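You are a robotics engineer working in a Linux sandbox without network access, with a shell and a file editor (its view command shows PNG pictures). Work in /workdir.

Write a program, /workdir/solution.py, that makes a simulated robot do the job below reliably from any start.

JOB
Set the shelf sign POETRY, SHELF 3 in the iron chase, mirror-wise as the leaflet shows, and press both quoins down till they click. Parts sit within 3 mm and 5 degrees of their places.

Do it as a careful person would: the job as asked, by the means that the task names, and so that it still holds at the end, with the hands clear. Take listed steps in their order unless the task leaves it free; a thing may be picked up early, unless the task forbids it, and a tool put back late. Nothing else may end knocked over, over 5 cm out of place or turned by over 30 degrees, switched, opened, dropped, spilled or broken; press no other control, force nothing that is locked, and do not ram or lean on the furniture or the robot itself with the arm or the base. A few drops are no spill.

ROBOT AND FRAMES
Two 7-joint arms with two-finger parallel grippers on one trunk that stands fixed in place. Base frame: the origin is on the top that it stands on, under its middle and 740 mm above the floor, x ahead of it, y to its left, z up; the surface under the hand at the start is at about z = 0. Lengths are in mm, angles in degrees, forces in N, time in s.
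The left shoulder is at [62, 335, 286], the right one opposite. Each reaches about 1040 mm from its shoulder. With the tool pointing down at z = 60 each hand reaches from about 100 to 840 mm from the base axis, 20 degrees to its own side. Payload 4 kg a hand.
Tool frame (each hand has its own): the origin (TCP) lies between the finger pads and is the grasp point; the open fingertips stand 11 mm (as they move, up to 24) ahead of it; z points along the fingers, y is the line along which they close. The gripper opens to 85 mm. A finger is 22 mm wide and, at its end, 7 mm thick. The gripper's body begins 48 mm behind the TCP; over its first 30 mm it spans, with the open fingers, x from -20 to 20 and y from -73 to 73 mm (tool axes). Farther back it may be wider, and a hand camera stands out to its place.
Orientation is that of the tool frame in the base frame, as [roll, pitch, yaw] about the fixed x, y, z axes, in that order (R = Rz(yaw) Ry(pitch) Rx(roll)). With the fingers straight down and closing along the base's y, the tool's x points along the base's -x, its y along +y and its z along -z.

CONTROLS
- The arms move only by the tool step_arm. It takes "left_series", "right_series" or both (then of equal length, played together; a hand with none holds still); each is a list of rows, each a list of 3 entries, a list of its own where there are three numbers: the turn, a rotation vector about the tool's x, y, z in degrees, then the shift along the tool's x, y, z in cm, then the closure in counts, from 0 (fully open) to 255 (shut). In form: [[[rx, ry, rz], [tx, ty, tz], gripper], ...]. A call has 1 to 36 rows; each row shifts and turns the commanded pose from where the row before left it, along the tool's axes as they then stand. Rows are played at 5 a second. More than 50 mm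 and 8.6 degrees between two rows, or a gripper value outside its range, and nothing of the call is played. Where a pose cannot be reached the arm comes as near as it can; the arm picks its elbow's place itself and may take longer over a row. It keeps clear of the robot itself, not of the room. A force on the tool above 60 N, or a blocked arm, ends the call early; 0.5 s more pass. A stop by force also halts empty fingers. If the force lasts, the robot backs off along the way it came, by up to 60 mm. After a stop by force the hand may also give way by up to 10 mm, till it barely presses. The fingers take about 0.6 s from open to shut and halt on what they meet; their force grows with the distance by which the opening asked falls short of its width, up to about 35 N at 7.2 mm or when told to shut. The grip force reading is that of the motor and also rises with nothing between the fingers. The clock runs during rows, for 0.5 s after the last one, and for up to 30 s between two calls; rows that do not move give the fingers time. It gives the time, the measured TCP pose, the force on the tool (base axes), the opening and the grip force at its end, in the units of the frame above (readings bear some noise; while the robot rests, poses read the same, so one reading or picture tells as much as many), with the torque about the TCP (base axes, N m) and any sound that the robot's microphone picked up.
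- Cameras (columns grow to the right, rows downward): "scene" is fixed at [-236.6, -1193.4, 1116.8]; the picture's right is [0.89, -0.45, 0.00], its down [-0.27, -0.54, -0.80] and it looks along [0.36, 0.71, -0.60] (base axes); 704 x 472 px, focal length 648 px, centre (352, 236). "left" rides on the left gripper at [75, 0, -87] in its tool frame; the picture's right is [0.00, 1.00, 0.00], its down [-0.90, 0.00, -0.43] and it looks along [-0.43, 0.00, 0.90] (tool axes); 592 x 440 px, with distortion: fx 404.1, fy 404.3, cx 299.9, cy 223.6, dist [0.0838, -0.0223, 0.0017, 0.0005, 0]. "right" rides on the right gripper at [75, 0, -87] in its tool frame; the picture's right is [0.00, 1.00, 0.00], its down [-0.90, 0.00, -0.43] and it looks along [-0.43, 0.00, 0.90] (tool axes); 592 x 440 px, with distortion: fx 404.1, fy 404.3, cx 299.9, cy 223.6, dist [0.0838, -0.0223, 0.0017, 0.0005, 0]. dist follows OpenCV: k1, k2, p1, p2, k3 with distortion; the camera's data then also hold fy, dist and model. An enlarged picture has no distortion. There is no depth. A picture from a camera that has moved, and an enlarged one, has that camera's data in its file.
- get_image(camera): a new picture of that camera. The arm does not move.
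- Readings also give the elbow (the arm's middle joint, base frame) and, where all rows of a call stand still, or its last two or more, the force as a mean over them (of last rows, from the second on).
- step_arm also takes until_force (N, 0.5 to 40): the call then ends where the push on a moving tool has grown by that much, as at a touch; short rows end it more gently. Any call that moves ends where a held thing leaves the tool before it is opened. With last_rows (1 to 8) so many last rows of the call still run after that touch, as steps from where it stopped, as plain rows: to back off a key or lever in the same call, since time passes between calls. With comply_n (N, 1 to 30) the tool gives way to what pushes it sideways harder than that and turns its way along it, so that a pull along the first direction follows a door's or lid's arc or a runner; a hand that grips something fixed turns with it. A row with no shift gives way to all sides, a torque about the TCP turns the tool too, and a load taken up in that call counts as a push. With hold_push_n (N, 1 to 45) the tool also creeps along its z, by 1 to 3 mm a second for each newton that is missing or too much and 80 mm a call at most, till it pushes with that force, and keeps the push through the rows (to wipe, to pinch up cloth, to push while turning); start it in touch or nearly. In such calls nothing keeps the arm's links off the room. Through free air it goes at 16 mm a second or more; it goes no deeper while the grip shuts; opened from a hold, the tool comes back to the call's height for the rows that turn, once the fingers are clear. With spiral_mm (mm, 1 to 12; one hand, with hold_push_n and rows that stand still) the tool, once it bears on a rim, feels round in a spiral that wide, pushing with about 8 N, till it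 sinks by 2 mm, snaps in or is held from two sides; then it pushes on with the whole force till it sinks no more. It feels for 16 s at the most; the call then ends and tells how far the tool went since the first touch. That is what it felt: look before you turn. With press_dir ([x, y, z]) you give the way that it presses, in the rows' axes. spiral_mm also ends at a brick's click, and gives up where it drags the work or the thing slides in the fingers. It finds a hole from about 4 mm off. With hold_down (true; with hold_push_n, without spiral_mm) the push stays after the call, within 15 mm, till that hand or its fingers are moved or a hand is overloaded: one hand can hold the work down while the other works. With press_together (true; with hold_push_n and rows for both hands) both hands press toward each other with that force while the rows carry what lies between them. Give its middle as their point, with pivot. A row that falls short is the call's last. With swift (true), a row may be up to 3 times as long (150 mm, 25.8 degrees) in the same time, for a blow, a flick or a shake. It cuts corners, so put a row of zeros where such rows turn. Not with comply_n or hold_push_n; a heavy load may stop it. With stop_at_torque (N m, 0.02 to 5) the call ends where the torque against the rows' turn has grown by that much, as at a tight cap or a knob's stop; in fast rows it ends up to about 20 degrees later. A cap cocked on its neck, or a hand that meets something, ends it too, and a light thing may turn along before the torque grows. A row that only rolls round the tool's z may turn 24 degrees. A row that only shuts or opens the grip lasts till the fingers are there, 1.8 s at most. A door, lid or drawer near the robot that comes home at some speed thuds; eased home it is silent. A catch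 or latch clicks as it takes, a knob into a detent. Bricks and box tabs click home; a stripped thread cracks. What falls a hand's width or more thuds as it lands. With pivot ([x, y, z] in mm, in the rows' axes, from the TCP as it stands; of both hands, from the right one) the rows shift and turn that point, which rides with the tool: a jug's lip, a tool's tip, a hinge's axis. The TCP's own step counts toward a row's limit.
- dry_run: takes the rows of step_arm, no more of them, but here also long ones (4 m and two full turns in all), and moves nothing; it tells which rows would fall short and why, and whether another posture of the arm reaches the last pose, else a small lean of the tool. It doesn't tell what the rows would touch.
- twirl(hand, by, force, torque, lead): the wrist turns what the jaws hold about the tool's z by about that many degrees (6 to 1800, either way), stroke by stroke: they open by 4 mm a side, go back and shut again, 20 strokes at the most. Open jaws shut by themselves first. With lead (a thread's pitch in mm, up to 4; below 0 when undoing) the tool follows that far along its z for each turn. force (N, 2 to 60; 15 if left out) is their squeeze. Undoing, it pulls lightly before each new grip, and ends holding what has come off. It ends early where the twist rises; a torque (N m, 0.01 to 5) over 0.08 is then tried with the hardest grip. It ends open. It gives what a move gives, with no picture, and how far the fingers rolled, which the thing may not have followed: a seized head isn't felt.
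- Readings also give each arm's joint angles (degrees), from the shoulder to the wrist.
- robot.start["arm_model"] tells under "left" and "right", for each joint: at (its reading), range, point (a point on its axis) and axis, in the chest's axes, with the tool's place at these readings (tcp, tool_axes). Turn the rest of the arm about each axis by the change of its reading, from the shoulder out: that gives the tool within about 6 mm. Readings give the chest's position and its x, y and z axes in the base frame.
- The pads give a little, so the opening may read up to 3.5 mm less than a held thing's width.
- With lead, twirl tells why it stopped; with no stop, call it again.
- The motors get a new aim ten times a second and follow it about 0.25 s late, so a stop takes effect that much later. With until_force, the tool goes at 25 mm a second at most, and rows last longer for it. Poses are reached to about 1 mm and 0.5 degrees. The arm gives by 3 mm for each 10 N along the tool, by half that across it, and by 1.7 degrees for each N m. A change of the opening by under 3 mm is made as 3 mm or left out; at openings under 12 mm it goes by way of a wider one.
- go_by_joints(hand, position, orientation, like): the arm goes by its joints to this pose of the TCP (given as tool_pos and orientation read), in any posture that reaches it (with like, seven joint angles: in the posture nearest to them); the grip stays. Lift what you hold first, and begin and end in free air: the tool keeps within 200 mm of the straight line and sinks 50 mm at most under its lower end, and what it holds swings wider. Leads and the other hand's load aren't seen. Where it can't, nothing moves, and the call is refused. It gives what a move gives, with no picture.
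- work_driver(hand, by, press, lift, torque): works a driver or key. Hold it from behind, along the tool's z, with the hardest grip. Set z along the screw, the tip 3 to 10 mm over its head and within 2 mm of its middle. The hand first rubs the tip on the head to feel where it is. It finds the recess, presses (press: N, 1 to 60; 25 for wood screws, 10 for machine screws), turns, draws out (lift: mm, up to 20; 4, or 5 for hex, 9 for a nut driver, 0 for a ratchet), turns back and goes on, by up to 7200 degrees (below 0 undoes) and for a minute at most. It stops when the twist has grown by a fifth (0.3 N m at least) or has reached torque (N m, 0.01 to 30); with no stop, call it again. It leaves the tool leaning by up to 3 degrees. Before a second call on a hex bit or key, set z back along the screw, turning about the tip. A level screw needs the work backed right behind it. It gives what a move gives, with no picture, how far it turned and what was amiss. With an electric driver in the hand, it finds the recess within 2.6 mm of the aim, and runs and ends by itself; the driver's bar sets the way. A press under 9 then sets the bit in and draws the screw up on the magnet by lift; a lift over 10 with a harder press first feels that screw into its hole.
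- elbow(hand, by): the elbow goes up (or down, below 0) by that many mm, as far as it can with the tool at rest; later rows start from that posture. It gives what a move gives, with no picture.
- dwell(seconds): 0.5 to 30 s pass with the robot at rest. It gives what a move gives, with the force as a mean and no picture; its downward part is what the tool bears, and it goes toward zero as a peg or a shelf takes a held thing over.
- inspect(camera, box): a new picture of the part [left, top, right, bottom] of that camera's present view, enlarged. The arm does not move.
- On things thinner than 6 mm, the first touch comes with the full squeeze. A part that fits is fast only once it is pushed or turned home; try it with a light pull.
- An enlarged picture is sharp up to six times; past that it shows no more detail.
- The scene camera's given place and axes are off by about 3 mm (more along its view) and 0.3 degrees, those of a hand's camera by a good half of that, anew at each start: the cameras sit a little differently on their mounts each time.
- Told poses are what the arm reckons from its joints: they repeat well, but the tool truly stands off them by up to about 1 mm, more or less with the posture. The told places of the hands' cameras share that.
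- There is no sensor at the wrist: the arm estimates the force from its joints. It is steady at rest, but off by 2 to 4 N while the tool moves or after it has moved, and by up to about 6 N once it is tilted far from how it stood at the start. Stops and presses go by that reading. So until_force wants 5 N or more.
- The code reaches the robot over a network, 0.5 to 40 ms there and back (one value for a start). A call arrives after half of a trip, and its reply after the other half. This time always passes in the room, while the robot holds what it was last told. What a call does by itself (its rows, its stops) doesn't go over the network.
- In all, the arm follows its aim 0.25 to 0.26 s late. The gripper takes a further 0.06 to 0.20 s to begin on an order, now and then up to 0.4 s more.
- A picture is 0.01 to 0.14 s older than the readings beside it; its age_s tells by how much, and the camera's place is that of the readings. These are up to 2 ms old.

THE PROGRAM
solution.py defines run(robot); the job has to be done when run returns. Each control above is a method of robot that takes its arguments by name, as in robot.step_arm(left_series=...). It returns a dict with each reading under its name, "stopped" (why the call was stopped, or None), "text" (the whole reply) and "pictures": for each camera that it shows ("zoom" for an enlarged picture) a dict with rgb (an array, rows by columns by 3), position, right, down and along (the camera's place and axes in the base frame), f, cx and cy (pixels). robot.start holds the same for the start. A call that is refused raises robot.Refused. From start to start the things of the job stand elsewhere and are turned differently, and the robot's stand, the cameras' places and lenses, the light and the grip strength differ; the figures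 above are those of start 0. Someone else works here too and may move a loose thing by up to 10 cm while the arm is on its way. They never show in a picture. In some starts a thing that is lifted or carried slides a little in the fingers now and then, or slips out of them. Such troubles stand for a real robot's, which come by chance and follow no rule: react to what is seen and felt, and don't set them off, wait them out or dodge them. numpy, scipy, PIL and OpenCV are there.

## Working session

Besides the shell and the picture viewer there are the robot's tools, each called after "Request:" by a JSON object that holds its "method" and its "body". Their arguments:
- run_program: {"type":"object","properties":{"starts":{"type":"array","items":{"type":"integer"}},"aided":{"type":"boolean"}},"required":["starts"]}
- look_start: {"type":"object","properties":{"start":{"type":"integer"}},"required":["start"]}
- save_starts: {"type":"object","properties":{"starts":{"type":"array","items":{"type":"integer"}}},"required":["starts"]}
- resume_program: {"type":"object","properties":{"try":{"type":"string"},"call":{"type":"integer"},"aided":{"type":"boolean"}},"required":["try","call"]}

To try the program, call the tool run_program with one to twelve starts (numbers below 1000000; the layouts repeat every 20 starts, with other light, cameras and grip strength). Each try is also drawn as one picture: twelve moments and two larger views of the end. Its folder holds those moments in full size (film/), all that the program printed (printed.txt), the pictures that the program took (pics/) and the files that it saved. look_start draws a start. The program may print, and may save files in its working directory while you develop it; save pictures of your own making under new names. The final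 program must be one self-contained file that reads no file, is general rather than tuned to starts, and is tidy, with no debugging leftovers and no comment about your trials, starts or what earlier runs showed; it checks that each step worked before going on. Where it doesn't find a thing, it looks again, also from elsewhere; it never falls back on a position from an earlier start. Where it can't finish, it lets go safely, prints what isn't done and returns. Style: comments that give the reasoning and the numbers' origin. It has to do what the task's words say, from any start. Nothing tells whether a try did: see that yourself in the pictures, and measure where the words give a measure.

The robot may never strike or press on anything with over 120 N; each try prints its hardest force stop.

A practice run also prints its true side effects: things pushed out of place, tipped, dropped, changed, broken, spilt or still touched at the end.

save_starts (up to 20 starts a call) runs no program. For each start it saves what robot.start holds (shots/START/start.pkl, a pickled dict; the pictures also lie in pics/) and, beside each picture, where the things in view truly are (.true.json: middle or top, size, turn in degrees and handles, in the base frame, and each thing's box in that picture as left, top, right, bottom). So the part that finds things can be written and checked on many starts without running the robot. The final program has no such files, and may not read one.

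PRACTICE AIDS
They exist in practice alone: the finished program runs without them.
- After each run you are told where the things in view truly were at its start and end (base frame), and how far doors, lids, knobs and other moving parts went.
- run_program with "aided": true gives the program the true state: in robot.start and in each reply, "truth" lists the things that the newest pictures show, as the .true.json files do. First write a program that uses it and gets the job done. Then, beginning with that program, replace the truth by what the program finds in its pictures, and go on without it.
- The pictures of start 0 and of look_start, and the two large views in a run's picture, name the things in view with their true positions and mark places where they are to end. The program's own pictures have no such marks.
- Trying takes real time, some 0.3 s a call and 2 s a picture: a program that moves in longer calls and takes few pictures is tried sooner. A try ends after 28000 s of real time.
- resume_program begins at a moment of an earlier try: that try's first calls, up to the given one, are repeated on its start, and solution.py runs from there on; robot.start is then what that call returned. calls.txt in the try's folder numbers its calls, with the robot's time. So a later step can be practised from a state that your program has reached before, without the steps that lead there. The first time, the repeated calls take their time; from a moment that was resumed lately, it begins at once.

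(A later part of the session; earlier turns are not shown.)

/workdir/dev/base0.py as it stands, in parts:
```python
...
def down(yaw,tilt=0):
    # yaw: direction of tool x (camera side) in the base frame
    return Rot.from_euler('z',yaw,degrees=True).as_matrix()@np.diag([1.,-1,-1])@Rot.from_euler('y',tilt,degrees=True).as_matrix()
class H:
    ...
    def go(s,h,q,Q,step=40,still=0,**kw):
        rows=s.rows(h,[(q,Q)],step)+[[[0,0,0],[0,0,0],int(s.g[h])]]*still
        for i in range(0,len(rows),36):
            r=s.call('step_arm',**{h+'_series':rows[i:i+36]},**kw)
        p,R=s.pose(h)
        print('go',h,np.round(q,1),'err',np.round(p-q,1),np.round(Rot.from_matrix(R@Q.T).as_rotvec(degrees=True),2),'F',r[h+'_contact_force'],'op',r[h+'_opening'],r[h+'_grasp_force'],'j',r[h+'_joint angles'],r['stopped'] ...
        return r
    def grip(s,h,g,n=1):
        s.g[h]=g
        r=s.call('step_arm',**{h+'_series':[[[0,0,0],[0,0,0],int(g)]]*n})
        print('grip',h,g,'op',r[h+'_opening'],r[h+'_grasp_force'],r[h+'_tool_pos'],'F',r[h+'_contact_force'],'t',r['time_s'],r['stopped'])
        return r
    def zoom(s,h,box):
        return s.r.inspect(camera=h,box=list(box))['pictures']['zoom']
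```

```bash
cd /workdir; d=$(ls -d runs/*/ | tail -1); cat $d/printed.txt; ls $d/pics; cat $d/calls.txt
```

```text
/workdir/runs/004_start12 ['.link', 'solution.py', 'printed.txt', 'pics'] True
go left [400 400 300] err [-0.2  0.   0.8] [-0.1 -0.1 -0. ] F [-0.1, 0.5, 0.5] op 85.2 0.0 j [-64.7, 15.5, -65.9, 99.6, 14.6, 74.4, 175.6] None t 2.1 [] None
time_s: 2.1
left_tool_pos: [399.8, 400.0, 300.8]
left_orientation: [-179.9, 0.1, -180.0]
left_contact_force: [-0.1, 0.5, 0.5]
left_torque: [0.06, -0.01, 0.11]
left_opening: 85.2
left_grasp_force: 0.0
left_joint angles: [-64.7, 15.5, -65.9, 99.6, 14.6, 74.4, 175.6]
left_elbow: [97.0, 430.0, 693.0]
right_tool_pos: [461.5, -287.5, 312.2]
right_orientation: [179.9, 0.0, -180.0]
right_contact_force: [0.3, 0.1, 0.1]
right_torque: [0.0, 0.08, -0.04]
right_opening: 85.2
right_grasp_force: 0.0
right_joint angles: [-42.5, 35.7, -83.8, 88.5, 35.5, 87.6, 138.4]
right_elbow: [229.9, -501.0, 631.2]
left joints allow a turn about the tool's z of: [50.0, -360.0]
chest position: [0.1, -0.2, 285.7]
chest axes: [[1.0, 0.0, 0.0], [0.0, 1.0, 0.0], [0.0, 0.0, 1.0]]
dict_keys(['stopped', 'text', 'time_s', 'left_tool_pos', 'left_orientation', 'left_contact_force', 'left_torque', 'left_opening', 'left_grasp_force', 'left_joint angles', 'left_elbow', 'right_tool_pos', 'right_orientation', 'right_contact_force', 'right_torque', 'right_opening', 'right_grasp_force', 'right_joint angles', 'right_elbow', "left joints allow a turn about the tool's z of", 'chest position', 'chest axes', 'pictures'])
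1.1814358234405518
go right [380 -20 200] err [-0.5  0.  -0.1] [-0.18 -0.    0.09] F [0.1, 1.0, -0.4] op 85.2 0.0 j [4.9, 55.5, -66.1, 74.8, 26.4, 90.1, 113.6] None t 4.2 [] None
{'stopped': None, 'text': 'every row is in reach', 'every row is in reach': '', 'pictures': {}}
{'stopped': None, 'text': 'every row is in reach', 'every row is in reach': '', 'pictures': {}}
taken dict_keys(['stopped', 'text', 'taken', 'pictures']) 0.5175514221191406
go right [410 -20 130] err [ 0.3  0.3 -0.5] [0.09 0.2  0.16] F [0.1, -0.5, -2.2] op 85.2 0.1 j [5.4, 62.9, -63.3, 73.2, 31.6, 86.2, 116.4] None t 5.3 [] None
go right [410 -20 130] err [0.3 0.1 1.1] [ 0.36 -0.3  -0.33] F [-1.1, -0.6, -1.0] op 85.2 0.0 j [24.5, 34.3, -43.2, 115.5, 69.7, 48.4, 65.9] None t 7.2 [] None
go right [365 -20 130] err [-0.5 -0.1  0. ] [-0.3 -0.   0.1] F [0.3, 0.7, -1.0] op 85.2 0.1 j [10.2, 42.7, -56.9, 102.3, 41.7, 59.1, 96.7] None t 8.5 [] None
{'position': array([289.6, -19.6, 216.8]), 'right': array([-0.0028,  1.    , -0.0041]), 'down': array([0.9021, 0.0043, 0.4315]), 'along': array([ 0.4315, -0.0025, -0.9021]), 'f': 416.9, 'cx': 299.8, 'cy': 226.0, 'age_s': 0.118} (444, 592, 3) 0.4064321517944336
grip right 50 op 68.4 0.1 [364.6, -20.1, 130.1] F [0.2, 0.8, -1.1] t 9.4 None
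grip right 100 op 52.3 0.1 [364.6, -20.2, 130.1] F [0.3, 0.8, -1.1] t 10.3 None
grip right 150 op 35.3 0.0 [364.6, -20.1, 130.1] F [0.2, 0.8, -1.1] t 11.7 None
grip right 200 op 18.0 0.0 [364.6, -20.1, 130.0] F [0.2, 0.8, -1.2] t 12.8 None
grip right 230 op 8.4 0.0 [364.6, -20.1, 130.0] F [0.2, 0.9, -1.2] t 13.7 None
grip right 255 op 0.0 32.3 [364.5, -20.1, 130.0] F [0.2, 0.9, -1.1] t 14.6 None
grip right 200 op 18.0 0.2 [364.5, -20.1, 129.9] F [0.3, 0.9, -1.2] t 15.7 None
grip right 150 op 34.8 0.0 [364.5, -20.1, 129.9] F [0.2, 0.9, -1.2] t 16.8 None
grip right 100 op 52.1 0.1 [364.5, -20.1, 129.9] F [0.2, 0.8, -1.2] t 17.9 None
grip right 0 op 84.7 0.0 [364.5, -20.1, 129.8] F [0.2, 0.9, -1.2] t 19.0 None
go right [365.  -20.1 129.8] err [ 0.3  0.  -0.2] [0. 0. 0.] F [-0.2, 0.7, -1.2] op 84.7 0.0 j [10.1, 42.8, -56.9, 102.2, 41.7, 59.2, 96.8] None t 19.8 [] None
go right [365.8 -20.1 129.6] err [-0.5  0.  -0.1] [0. 0. 0.] F [-0.2, 0.7, -1.1] op 84.7 0.1 j [10.1, 42.8, -56.9, 102.2, 41.7, 59.2, 96.8] None t 20.5 [] None
go right [365.8 -20.1 129.5] err [0.8 0.  0.2] [0. 0. 0.] F [-0.4, 0.5, -1.0] op 84.7 0.0 j [10.1, 42.9, -56.9, 102.0, 41.7, 59.2, 97.0] None t 21.2 [] None
go right [367.1 -20.1 129.7] err [-0.6  0.1 -0.1] [0. 0. 0.] F [-0.4, 0.6, -1.0] op 84.7 0.1 j [10.1, 42.9, -56.9, 102.0, 41.7, 59.2, 96.9] None t 21.9 [] None
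go right [367.  -20.  129.6] err [ 0.7 -1.   0. ] [0. 0. 0.] F [-0.3, 0.9, -0.9] op 84.7 0.0 j [9.9, 42.9, -56.9, 102.0, 41.7, 59.2, 97.1] None t 22.6 [] None
go right [368.2 -21.  129.6] err [-0.4  0.7  0.2] [0. 0. 0.] F [-0.5, 1.1, -0.2] op 84.7 0.0 j [10.0, 43.0, -56.9, 101.9, 41.7, 59.3, 97.1] None t 23.3 [] None
go right [365 -20 130] err [-0.1  0.  -0.4] [-0.   0.1  0.1] F [0.0, 0.2, -0.2] op 84.7 0.0 j [3.7, 55.4, -76.6, 102.2, 57.1, 72.2, 173.7] None t 26.2 [] None
go right [365 -20 130] err [ 0.1 -0.3 -0.3] [-0.  -0.1 -0.1] F [-0.1, 1.3, -0.6] op 84.7 0.0 j [9.8, 42.8, -57.3, 102.6, 42.1, 58.7, 96.3] None t 29.1 [] None
go right [365 -20 130] err [-0.3 -0.1  0. ] [-0.   0.2  0.2] F [-0.5, 1.3, -0.1] op 84.7 0.0 j [22.6, 33.7, -33.5, 102.8, 23.2, 50.6, 23.6] None t 32.0 [] None
000_left.json
000_left.png
000_right.json
000_right.png
000_scene.json
000_scene.png
005_right.json
005_right.png
008_right.json
008_right.png
010_right.json
010_right.png
012_zoom.json
012_zoom.png
1 2.1 s step_arm
2 4.2 s step_arm
3 4.2 s dry_run
4 4.2 s dry_run
5 4.2 s get_image
6 5.3 s step_arm
7 5.3 s get_image
8 7.2 s step_arm
9 7.2 s get_image
10 8.5 s step_arm
11 8.5 s inspect
12 9.4 s step_arm
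13 10.3 s step_arm
14 11.7 s step_arm
15 12.8 s step_arm
16 13.7 s step_arm
17 14.6 s step_arm
18 15.7 s step_arm
19 16.8 s step_arm
20 17.9 s step_arm
21 19.0 s step_arm
22 19.8 s step_arm
23 20.5 s step_arm
24 21.2 s step_arm
25 21.9 s step_arm
26 22.6 s step_arm
27 23.3 s step_arm
28 26.2 s step_arm
29 29.1 s step_arm
30 32.0 s step_arm
```

```bash
cd /workdir; d=runs/004_start12; python3 -c "
import cv2,glob,numpy as np
ims=[cv2.imread('$d/pics/'+f)[:440] for f in ['005_right.png','008_right.png','010_right.png','012_zoom.png']]
cv2.imwrite('view/a.png',np.vstack([np.hstack(ims[:2]),np.hstack(ims[2:])]))
"; cat $d/pics/010_right.json
```

```text
{"position": [304.8, -19.4, 176.4], "right": [0.0045, 1.0, 0.0074], "down": [0.6251, -0.0086, 0.7806], "along": [0.7806, 0.0011, -0.6251], "f": 404.1, "cx": 299.9, "cy": 223.6, "fy": 404.3, "dist": [0.0838, -0.0223, 0.0017, 0.0005, 0], "model": "radial", "age_s": 0.131}
```

View /workdir/view/a.png

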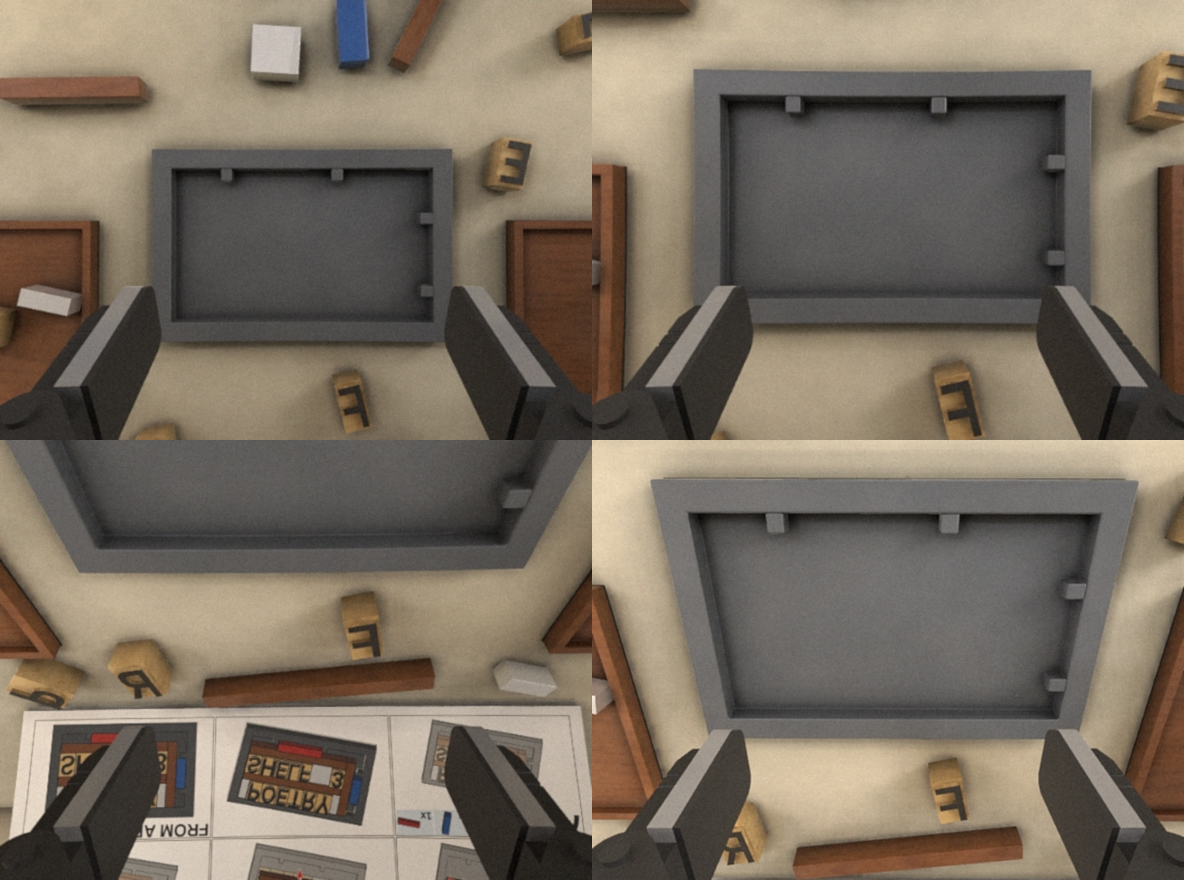

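```bash
cd /workdir; cat dev/base0.py > solution.py; cat >> solution.py <<'EOF'
def run(robot):
    h=H(robot)
    def at(hand,P,mm):
        c=h.cam
        v=np.array(P)-c['position']; z=v@c['along']
        u=c['cx']+c['f']*(v@c['right'])/z; w=c['cy']+c['f']*(v@c['down'])/z
        s=c['f']*mm/z/2
        z=h.zoom(hand,(u-s,w-s*.75,u+s,w+s*.75)); print('zoom',P,z['f'],z['rgb'].shape)
    def look(hand,q,Q):
        h.go(hand,q,Q); h.cam=robot.get_image(camera=hand)['pictures'][hand]
    h.go('left',[400,400,300],down(180))
    h.go('right',[380,-20,200],down(180,25.5))
    look('right',[400,-20,130],down(180,25.5))
    for P in [(330,35,15),(330,-75,15),(400,35,15),(400,-75,15)]: at('right',P,140)
    look('right',[365,-20,130],down(180))
    for P in [(330,35,15),(330,-75,15),(400,35,15),(400,-75,15)]: at('right',P,140)
    look('right',[260,-20,130],down(180,25.5))
    at('right',(222,5,15),90); at('right',(155,-50,15),110); at('right',(245,-165,15),130)
    look('right',[230,-20,90],down(90))
    at('right',(222,5,15),90); at('right',(155,-50,15),110)
    look('right',[230,-20,90],down(180))
    at('right',(222,5,15),90); at('right',(155,-50,15),110)
    look('right',[400,-150,200],down(180))
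    h.cam=robot.get_image(camera='scene')['pictures']['scene']
    at('scene',(380,-150,300),400)
    for g in (0,100,150,190,215,255):
        h.grip('right',g); h.zoom('right',(150,220,450,440))
EOF
```

```text
(no output)
```

Request:
{"method": "run_program", "body": {"starts": [12]}}

```text
start 12: the program crashed; ended at 8 s after 19 calls; force stops 0; side effects: none; picture: runs/005_start12/film.png
truly, at the start (base frame, mm): iron chase middle [365.0, -20.0, 8.0], turned -90.0 degrees; narrow quad middle [532.0, 132.0, 9.0], turned 164.0 degrees; letter p block middle [527.0, -190.0, 12.0], turned -41.0 degrees; letter o block middle [420.0, -246.0, 18.0], turned 167.0 degrees; letter e block middle [214.0, 184.0, 12.0], turned -170.0 degrees; letter t block middle [504.0, -440.0, 12.0], turned 144.0 degrees; letter r block middle [516.0, -124.0, 12.0], turned 100.0 degrees; letter y block middle [472.0, -364.0, 18.0], turned 57.0 degrees; narrow quad middle [403.0, -198.0, 15.0], turned -13.0 degrees; long reglet middle [162.0, 86.0, 9.0], turned -26.0 degrees; letter s block middle [392.0, -331.0, 18.0], turned 82.0 degrees; letter h block middle [270.0, 398.0, 12.0], turned -64.0 degrees; letter e block middle [307.0, 128.0, 12.0], turned 79.0 degrees; letter l block middle [442.0, 282.0, 18.0], turned -5.0 degrees; letter f block middle [478.0, 16.0, 12.0], turned 104.0 degrees; word space block middle [225.0, -39.0, 9.0], turned -3.0 degrees
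truly, at the end (base frame, mm): iron chase middle [365.0, -20.0, 8.0], turned -90.0 degrees; narrow quad middle [532.0, 132.0, 9.0], turned 164.0 degrees; letter p block middle [527.0, -190.0, 12.0], turned -41.0 degrees; letter o block middle [420.0, -246.0, 18.0], turned 167.0 degrees; letter e block middle [214.0, 184.0, 12.0], turned -170.0 degrees; letter t block middle [504.0, -440.0, 12.0], turned 144.0 degrees; letter r block middle [516.0, -124.0, 12.0], turned 100.0 degrees; letter y block middle [472.0, -364.0, 18.0], turned 57.0 degrees; narrow quad middle [403.0, -198.0, 15.0], turned -13.0 degrees; long reglet middle [162.0, 86.0, 9.0], turned -26.0 degrees; letter s block middle [392.0, -331.0, 18.0], turned 82.0 degrees; letter h block middle [270.0, 398.0, 12.0], turned -64.0 degrees; letter e block middle [307.0, 128.0, 12.0], turned 79.0 degrees; letter l block middle [442.0, 282.0, 18.0], turned -5.0 degrees; letter f block middle [478.0, 16.0, 12.0], turned 104.0 degrees; word space block middle [225.0, -39.0, 9.0], turned -3.0 degrees
go left [400 400 300] err [-0.2  0.   0.8] [-0.1 -0.1 -0. ] F [-0.1, 0.5, 0.5] op 85.2 0.0 j [-64.7, 15.5, -65.9, 99.6, 14.6, 74.4, 175.6] None t 2.1 [] None
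go right [380 -20 200] err [-0.5  0.  -0.1] [-0.18 -0.    0.09] F [0.1, 1.0, -0.4] op 85.2 0.0 j [4.9, 55.5, -66.1, 74.8, 26.4, 90.1, 113.6] None t 4.2 [] None
go right [400 -20 130] err [ 0.3 -0.8 -0.1] [0.09 0.1  0.06] F [0.4, -0.2, -2.0] op 85.2 0.1 j [4.9, 62.3, -63.8, 75.6, 31.4, 84.9, 115.3] None t 5.2 [] None
zoom (330, 35, 15) 964.8 (444, 592, 3)
zoom (330, -75, 15) 963.5 (444, 592, 3)
zoom (400, 35, 15) 964.8 (444, 592, 3)
zoom (400, -75, 15) 963.9 (444, 592, 3)
go right [365 -20 130] err [0.2 0.6 0.1] [ 0.  -0.1  0.1] F [0.4, 0.9, -1.0] op 85.2 0.1 j [8.6, 44.5, -60.4, 102.3, 44.4, 60.7, 94.4] None t 6.6 [] None
zoom (330, 35, 15) 859.0 (444, 592, 3)
zoom (330, -75, 15) 858.1 (444, 592, 3)
zoom (400, 35, 15) 977.4 (444, 592, 3)
zoom (400, -75, 15) 976.6 (444, 592, 3)
go right [260 -20 130] err [-0.4  0.2 -0.1] [-0.  -0.3 -0.1] F [1.3, 1.0, -0.7] op 85.2 0.1 j [5.3, 54.3, -67.1, 100.5, 28.0, 67.6, 100.5] None t 8.0 [] None
zoom (222, 5, 15) 1487.1 (444, 592, 3)
zoom (155, -50, 15) 1222.9 (444, 592, 3)
Traceback (most recent call last):
  File "solution.py", line 57, in run
    at('right',(222,5,15),90); at('right',(155,-50,15),110); at('right',(245,-165,15),130)
                                                             ~~^^^^^^^^^^^^^^^^^^^^^^^^^^^
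  File "solution.py", line 47, in at
    z=h.zoom(hand,(u-s,w-s*.75,u+s,w+s*.75)); print('zoom',P,z['f'],z['rgb'].shape)
  File "solution.py", line 39, in zoom
    return s.r.inspect(camera=h,box=list(box))['pictures']['zoom']
           ~~~~~~~~~~~^^^^^^^^^^^^^^^^^^^^^^^^
Refused: -78.11866765902312 is not a number from 0 to 592
```

```bash
cd /workdir; d=$(ls -d runs/*/ | tail -1); cat $d/printed.txt; ls $d/pics/*.png; cat > dev/mont.py <<'EOF'
import sys,cv2,numpy as np
def mont(ims,cols,out,w=None,labels=None):
    if w: ims=[cv2.resize(i,(w,int(i.shape[0]*w/i.shape[1])),interpolation=cv2.INTER_AREA) for i in ims]
    H=max(i.shape[0] for i in ims); W=max(i.shape[1] for i in ims)
    rows=(len(ims)+cols-1)//cols
    M=np.zeros((rows*H,cols*W,3),np.uint8)
    for k,i in enumerate(ims):
        if i.ndim==2: i=np.dstack([i]*3)
        i=i.copy()
        if labels: cv2.putText(i,labels[k],(3,14),0,.45,(0,255,255),1)
        M[k//cols*H:k//cols*H+i.shape[0],k%cols*W:k%cols*W+i.shape[1]]=i
    cv2.imwrite(out,M)
if __name__=='__main__':
    out,cols,w=sys.argv[1],int(sys.argv[2]),int(sys.argv[3]); fs=sys.argv[4:]
    mont([cv2.imread(f) for f in fs],cols,out,w or None,[f.split('/')[-1][:-4] for f in fs])
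EOF
python3 dev/mont.py view/a.png 3 0 $(ls $d/pics/*zoom.png | sed -n 7,15p);  python3 dev/mont.py view/b.png 3 0 $(ls $d/pics/*zoom.png | sed -n 16,22p)
```

```text
go left [400 400 300] err [-0.2  0.   0.8] [-0.1 -0.1 -0. ] F [-0.1, 0.5, 0.5] op 85.2 0.0 j [-64.7, 15.5, -65.9, 99.6, 14.6, 74.4, 175.6] None t 2.1 [] None
go right [380 -20 200] err [-0.5  0.  -0.1] [-0.18 -0.    0.09] F [0.1, 1.0, -0.4] op 85.2 0.0 j [4.9, 55.5, -66.1, 74.8, 26.4, 90.1, 113.6] None t 4.2 [] None
go right [400 -20 130] err [ 0.3 -0.8 -0.1] [0.09 0.1  0.06] F [0.4, -0.2, -2.0] op 85.2 0.1 j [4.9, 62.3, -63.8, 75.6, 31.4, 84.9, 115.3] None t 5.2 [] None
zoom (330, 35, 15) 964.8 (444, 592, 3)
zoom (330, -75, 15) 963.5 (444, 592, 3)
zoom (400, 35, 15) 964.8 (444, 592, 3)
zoom (400, -75, 15) 963.9 (444, 592, 3)
go right [365 -20 130] err [0.2 0.6 0.1] [ 0.  -0.1  0.1] F [0.4, 0.9, -1.0] op 85.2 0.1 j [8.6, 44.5, -60.4, 102.3, 44.4, 60.7, 94.4] None t 6.6 [] None
zoom (330, 35, 15) 859.0 (444, 592, 3)
zoom (330, -75, 15) 858.1 (444, 592, 3)
zoom (400, 35, 15) 977.4 (444, 592, 3)
zoom (400, -75, 15) 976.6 (444, 592, 3)
go right [260 -20 130] err [-0.4  0.2 -0.1] [-0.  -0.3 -0.1] F [1.3, 1.0, -0.7] op 85.2 0.1 j [5.3, 54.3, -67.1, 100.5, 28.0, 67.6, 100.5] None t 8.0 [] None
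zoom (222, 5, 15) 1487.1 (444, 592, 3)
zoom (155, -50, 15) 1222.9 (444, 592, 3)
Traceback (most recent call last):
  File "solution.py", line 57, in run
    at('right',(222,5,15),90); at('right',(155,-50,15),110); at('right',(245,-165,15),130)
                                                             ~~^^^^^^^^^^^^^^^^^^^^^^^^^^^
  File "solution.py", line 47, in at
    z=h.zoom(hand,(u-s,w-s*.75,u+s,w+s*.75)); print('zoom',P,z['f'],z['rgb'].shape)
  File "solution.py", line 39, in zoom
    return s.r.inspect(camera=h,box=list(box))['pictures']['zoom']
           ~~~~~~~~~~~^^^^^^^^^^^^^^^^^^^^^^^^
Refused: -78.11866765902312 is not a number from 0 to 592
runs/005_start12//pics/000_left.png
runs/005_start12//pics/000_right.png
runs/005_start12//pics/000_scene.png
runs/005_start12//pics/005_right.png
runs/005_start12//pics/006_zoom.png
runs/005_start12//pics/007_zoom.png
runs/005_start12//pics/008_zoom.png
runs/005_start12//pics/009_zoom.png
runs/005_start12//pics/011_right.png
runs/005_start12//pics/012_zoom.png
runs/005_start12//pics/013_zoom.png
runs/005_start12//pics/014_zoom.png
runs/005_start12//pics/015_zoom.png
runs/005_start12//pics/017_right.png
runs/005_start12//pics/018_zoom.png
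runs/005_start12//pics/019_zoom.pngTraceback (most recent call last):
  File "/workdir/dev/mont.py", line 15, in <module>
    mont([cv2.imread(f) for f in fs],cols,out,w or None,[f.split('/')[-1][:-4] for f in fs])
    ~~~~^^^^^^^^^^^^^^^^^^^^^^^^^^^^^^^^^^^^^^^^^^^^^^^^^^^^^^^^^^^^^^^^^^^^^^^^^^^^^^^^^^^^
  File "/workdir/dev/mont.py", line 4, in mont
    H=max(i.shape[0] for i in ims); W=max(i.shape[1] for i in ims)
ValueError: max() iterable argument is empty
```

View /workdir/view/a.png

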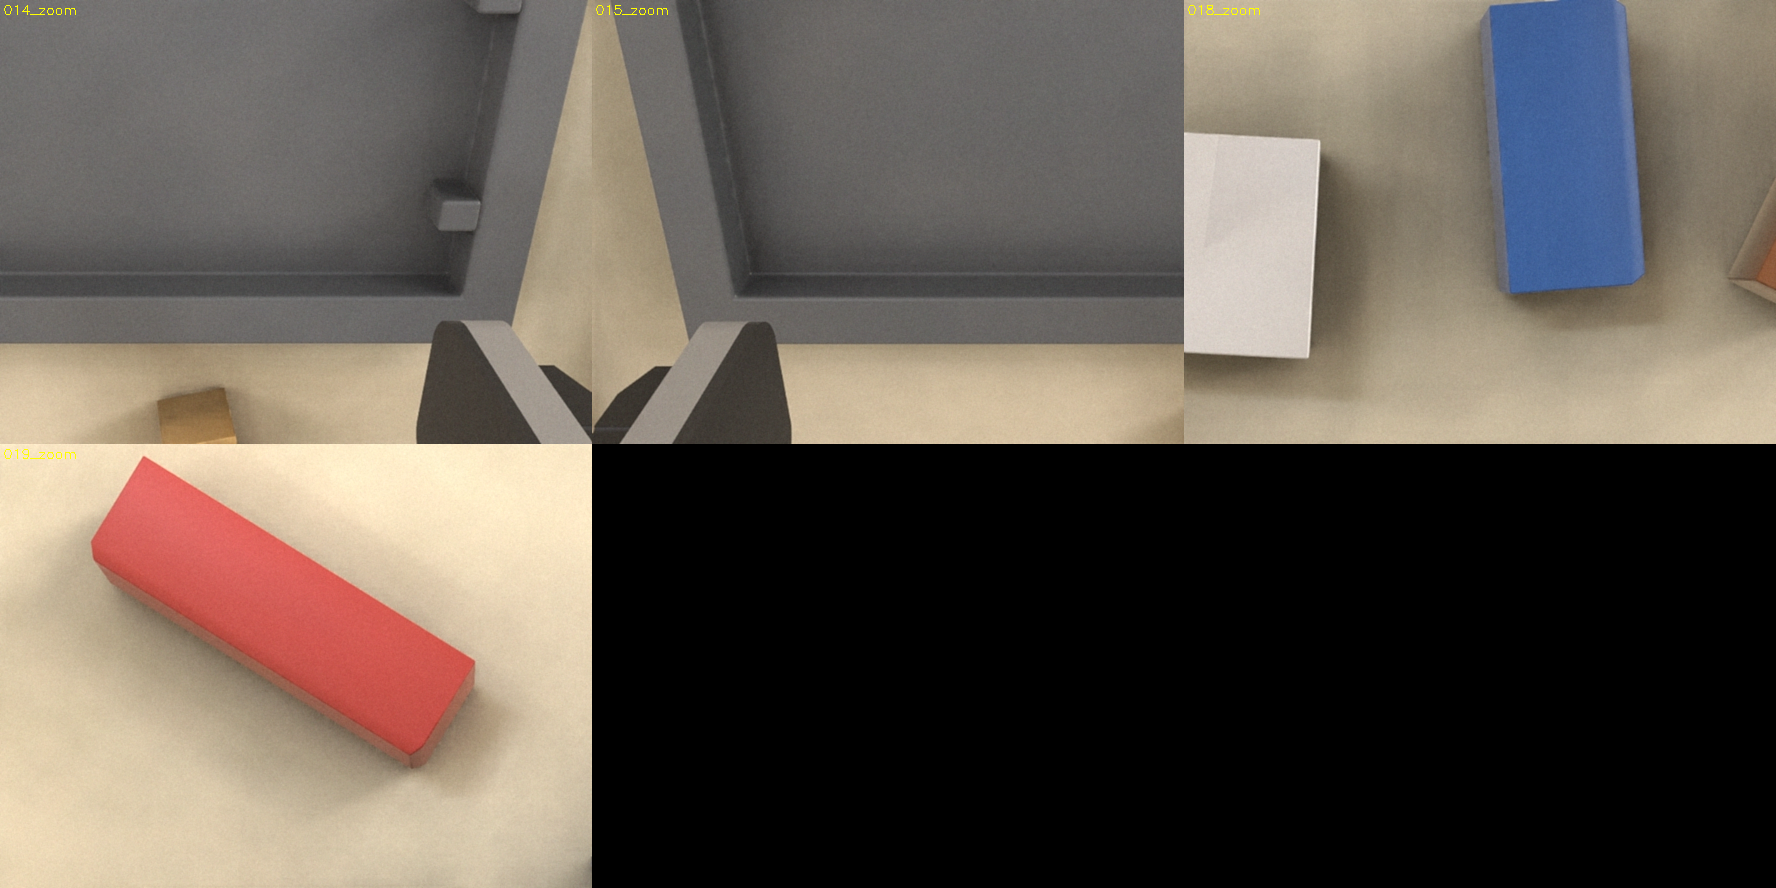

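View /workdir/view/b.png

```text
The path /workdir/view/b.png does not exist. Please provide a valid path.
```

```bash
cd /workdir; cat > dev/base0.py <<'EOF'
import numpy as np, cv2, time, os
from scipy.spatial.transform import Rotation as Rot
np.set_printoptions(suppress=True,linewidth=200)
def rpy(o): return Rot.from_euler('xyz',o,degrees=True).as_matrix()
def down(yaw,tilt=0):
    # yaw: direction of tool x (camera side) in the base frame
    return Rot.from_euler('z',yaw,degrees=True).as_matrix()@np.diag([1.,-1,-1])@Rot.from_euler('y',tilt,degrees=True).as_matrix()
class H:
    def __init__(s,robot):
        s.r=robot; s.last=dict(robot.start); s.g={'left':0,'right':0}
        s.cmd={h:s.pose(h) for h in s.g}
    def pose(s,h): return np.array(s.last[h+'_tool_pos'],float), rpy(s.last[h+'_orientation'])
    def rows(s,h,wps,step=40,rstep=8):
        p,R=s.cmd[h]; out=[]
        for (q,Q) in wps:
            q=np.array(q,float)
            rv=Rot.from_matrix(R.T@Q).as_rotvec()
            n=int(max(1,np.ceil(np.linalg.norm(q-p)/step),np.ceil(np.degrees(np.linalg.norm(rv))/rstep)))
            d=(q-p)/n
            for i in range(n):
                out.append([list(np.degrees(rv/n)),list(R.T@d/10),int(s.g[h])])
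                R=R@Rot.from_rotvec(rv/n).as_matrix()
            p=q
        return out
    def call(s,name,**kw):
        t=time.time(); r=getattr(s.r,name)(**kw); s.last.update(r)
        return r
    def go(s,h,q,Q=None,step=40,still=0,**kw):
        if Q is None: Q=s.cmd[h][1]
        rows=s.rows(h,[(q,Q)],step)+[[[0,0,0],[0,0,0],int(s.g[h])]]*still
        for i in range(0,len(rows),36):
            r=s.call('step_arm',**{h+'_series':rows[i:i+36]},**kw)
            if r['stopped']: break
        p,R=s.pose(h)
        s.cmd[h]=(np.array(q,float),Q) if not r['stopped'] and not kw.get('hold_push_n') else (p,R)
        extra={k:v for k,v in r.items() if not k.startswith(('left','right','chest','text','time','pict','stopped','truth'))}
        print('go',h,np.round(q,1),'err',np.round(p-q,1),np.round(Rot.from_matrix(R@Q.T).as_rotvec(degrees=True),2),'F',r[h+'_contact_force'],'op',r[h+'_opening'],r[h+'_grasp_force'],'j',np.round(r[h+'_joint angles']),r['stopped'],'t',r['time_s'],extra or '')
        return r
    def by(s,h,d,**kw): return s.go(h,s.cmd[h][0]+np.array(d,float),**kw)
    def grip(s,h,g,n=1):
        s.g[h]=g
        r=s.call('step_arm',**{h+'_series':[[[0,0,0],[0,0,0],int(g)]]*n})
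        print('grip',h,g,'op',r[h+'_opening'],r[h+'_grasp_force'],r[h+'_tool_pos'],'F',r[h+'_contact_force'],'t',r['time_s'],r['stopped'])
        return r
    def zoom(s,h,box):
        W,Hh=(704,472) if h=='scene' else (592,440)
        box=[float(np.clip(b,0,m)) for b,m in zip(box,(W,Hh,W,Hh))]
        try: return s.r.inspect(camera=h,box=box)['pictures']['zoom']
        except s.r.Refused as e: print('refused',e)
    def pic(s,hand):
        s.cam=s.r.get_image(camera=hand)['pictures'][hand]; return s.cam
    def at(s,hand,P,mm):
        c=s.cam
        v=np.array(P)-c['position']; z=v@c['along']
        u=c['cx']+c['f']*(v@c['right'])/z; w=c['cy']+c['f']*(v@c['down'])/z
        k=c['f']*mm/z/2
        return s.zoom(hand,(u-k,w-k*.75,u+k,w+k*.75))
    def look(s,hand,q,Q):
        s.go(hand,q,Q); s.pic(hand)
def cnt(mm): return int(np.clip(round(np.interp(mm,[0,8.4,18,35,52.2,68.4,85],[255,230,200,150,100,50,0])),0,255))
EOF
cat dev/base0.py > solution.py; cat >> solution.py <<'EOF'
def run(robot):
    h=H(robot)
    h.go('left',[400,400,300],down(180))
    h.go('right',[300,-100,200],down(180))
    h.look('right',[200,-40,75],down(-90,-25))
    h.at('right',(222,18,10),70); h.at('right',(155,-60,10),110)
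    h.look('right',[190,-100,70],down(-120,-25))
    h.at('right',(222,18,10),70); h.at('right',(155,-60,10),110)
    h.look('right',[215,-20,100],down(180,10))
    h.at('right',(222,18,10),70); h.at('right',(155,-60,10),110)
    h.look('right',[215,-20,100],down(90,10))
    h.at('right',(222,18,10),70); h.at('right',(155,-60,10),110)
    h.look('right',[260,0,70],down(0,-25))
    h.at('right',(222,18,10),70); h.at('right',(155,-60,10),110)
    h.go('right',[215,-20,100],down(90,10))
    h.look('right',[280,-170,130],down(180,25.5)); h.at('right',(245,-165,15),130)
    h.look('right',[400,-150,200],down(180))
    h.pic('scene')
    h.at('scene',(380,-150,300),500)
    for g in (0,100,150,190,215,255):
        h.grip('right',g); h.zoom('right',(150,220,450,440))
EOF
```

```text
(no output)
```

Request:
{"method": "run_program", "body": {"starts": [12]}}

```text
start 12: the program ran to its end; ended at 30 s after 42 calls; force stops 0; side effects: none; picture: runs/006_start12/film.png
truly, at the start (base frame, mm): iron chase middle [365.0, -20.0, 8.0], turned -90.0 degrees; narrow quad middle [532.0, 132.0, 9.0], turned 164.0 degrees; letter p block middle [527.0, -190.0, 12.0], turned -41.0 degrees; letter o block middle [420.0, -246.0, 18.0], turned 167.0 degrees; letter e block middle [214.0, 184.0, 12.0], turned -170.0 degrees; letter t block middle [504.0, -440.0, 12.0], turned 144.0 degrees; letter r block middle [516.0, -124.0, 12.0], turned 100.0 degrees; letter y block middle [472.0, -364.0, 18.0], turned 57.0 degrees; narrow quad middle [403.0, -198.0, 15.0], turned -13.0 degrees; long reglet middle [162.0, 86.0, 9.0], turned -26.0 degrees; letter s block middle [392.0, -331.0, 18.0], turned 82.0 degrees; letter h block middle [270.0, 398.0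, 12.0], turned -64.0 degrees; letter e block middle [307.0, 128.0, 12.0], turned 79.0 degrees; letter l block middle [442.0, 282.0, 18.0], turned -5.0 degrees; letter f block middle [478.0, 16.0, 12.0], turned 104.0 degrees; word space block middle [225.0, -39.0, 9.0], turned -3.0 degrees
truly, at the end (base frame, mm): iron chase middle [365.0, -20.0, 8.0], turned -90.0 degrees; narrow quad middle [532.0, 132.0, 9.0], turned 164.0 degrees; letter p block middle [527.0, -190.0, 12.0], turned -41.0 degrees; letter o block middle [420.0, -246.0, 18.0], turned 167.0 degrees; letter e block middle [214.0, 184.0, 12.0], turned -170.0 degrees; letter t block middle [504.0, -440.0, 12.0], turned 144.0 degrees; letter r block middle [516.0, -124.0, 12.0], turned 100.0 degrees; letter y block middle [472.0, -364.0, 18.0], turned 57.0 degrees; narrow quad middle [403.0, -198.0, 15.0], turned -13.0 degrees; long reglet middle [162.0, 86.0, 9.0], turned -26.0 degrees; letter s block middle [392.0, -331.0, 18.0], turned 82.0 degrees; letter h block middle [270.0, 398.0, 12.0], turned -64.0 degrees; letter e block middle [307.0, 128.0, 12.0], turned 79.0 degrees; letter l block middle [442.0, 282.0, 18.0], turned -5.0 degrees; letter f block middle [478.0, 16.0, 12.0], turned 104.0 degrees; word space block middle [225.0, -39.0, 9.0], turned -3.0 degrees
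go left [400 400 300] err [0.  0.3 0.4] [-0.1 -0.1 -0. ] F [-0.3, 0.6, 0.4] op 85.2 0.0 j [-65.  16. -66. 100.  15.  74. 176.] None t 2.1 
go right [ 300 -100  200] err [-0.4 -0.1 -0.3] [-0.1 -0.1 -0. ] F [-0.4, 1.0, 0.2] op 85.2 0.0 j [-10.  29. -75. 114.  32.  62. 100.] None t 4.1 
go right [200 -40  75] err [ 9.  -3.6 10.1] [-1.98  1.79 -7.07] F [-0.9, 0.1, -1.2] op 85.2 0.1 j [ -1.  59. -86. 145.  98.  50. 110.] None t 7.6 
go right [ 190 -100   70] err [20.4 55.4 16.1] [-1.98  2.26 21.84] F [-0.9, 0.9, -1.4] op 85.2 0.0 j [ -1.  58. -86. 145.  97.  51. 110.] None t 8.3 
go right [215 -20 100] err [-10.5  59.8  13.3] [-1.94  2.8  21.97] F [-0.3, -0.2, -1.8] op 85.2 0.0 j [ 23.  59. -74. 100.  46.  73.  92.] None t 10.7 
go right [215 -20 100] err [-10.4  59.8  13. ] [-1.6   2.53 21.75] F [-1.5, 0.0, -1.6] op 85.2 0.0 j [ 26.  37. -53. 115.  33.  40.  15.] None t 13.7 
go right [260   0  70] err [-23.   74.3  10.7] [-1.91  2.41 21.61] F [0.3, 1.3, -1.4] op 85.2 0.1 j [ 42.  53. -27.  81.   4.  72. -44.] None t 16.6 
go right [215 -20 100] err [-10.2  59.8  13.1] [-1.88  2.37 21.73] F [0.0, 0.3, -0.5] op 85.2 0.0 j [ 26.  37. -52. 115.  33.  40.  15.] None t 19.7 
go right [ 280 -170  130] err [41.4 95.4 13.1] [-1.68  2.65 21.68] F [0.3, 1.5, -1.4] op 85.2 0.1 j [  2.  67. -80.  89.  41.  94. 115.] None t 22.6 
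go right [ 400 -150  200] err [ 28.  142.1   7.6] [-1.62  2.55 22.02] F [-0.3, 0.3, 0.0] op 85.2 0.0 j [  5.  57. -82.  81.  54.  90. 119.] None t 24.0 
grip right 0 op 85.2 0.1 [427.7, -8.3, 207.4] F [-0.5, 0.2, 0.0] t 24.7 None
grip right 100 op 52.1 0.0 [427.7, -8.3, 207.4] F [-0.6, 0.1, 0.1] t 25.8 None
grip right 150 op 35.3 0.0 [427.7, -8.3, 207.3] F [-0.5, 0.2, 0.0] t 26.8 None
grip right 190 op 22.1 0.0 [427.7, -8.3, 207.4] F [-0.5, 0.2, 0.1] t 28.1 None
grip right 215 op 13.2 0.0 [427.7, -8.3, 207.4] F [-0.5, 0.2, 0.1] t 29.0 None
grip right 255 op 0.0 29.8 [427.7, -8.3, 207.4] F [-0.5, 0.2, 0.1] t 29.9 None
```

```bash
cd /workdir; d=$(ls -d runs/*/ | tail -1); python3 dev/mont.py view/a.png 4 480 $(ls $d/pics/*zoom.png | sed -n 1,11p);  python3 dev/mont.py view/b.png 3 0 $(ls $d/pics/*zoom.png | sed -n 12,22p)
```

```text
(no output)
```

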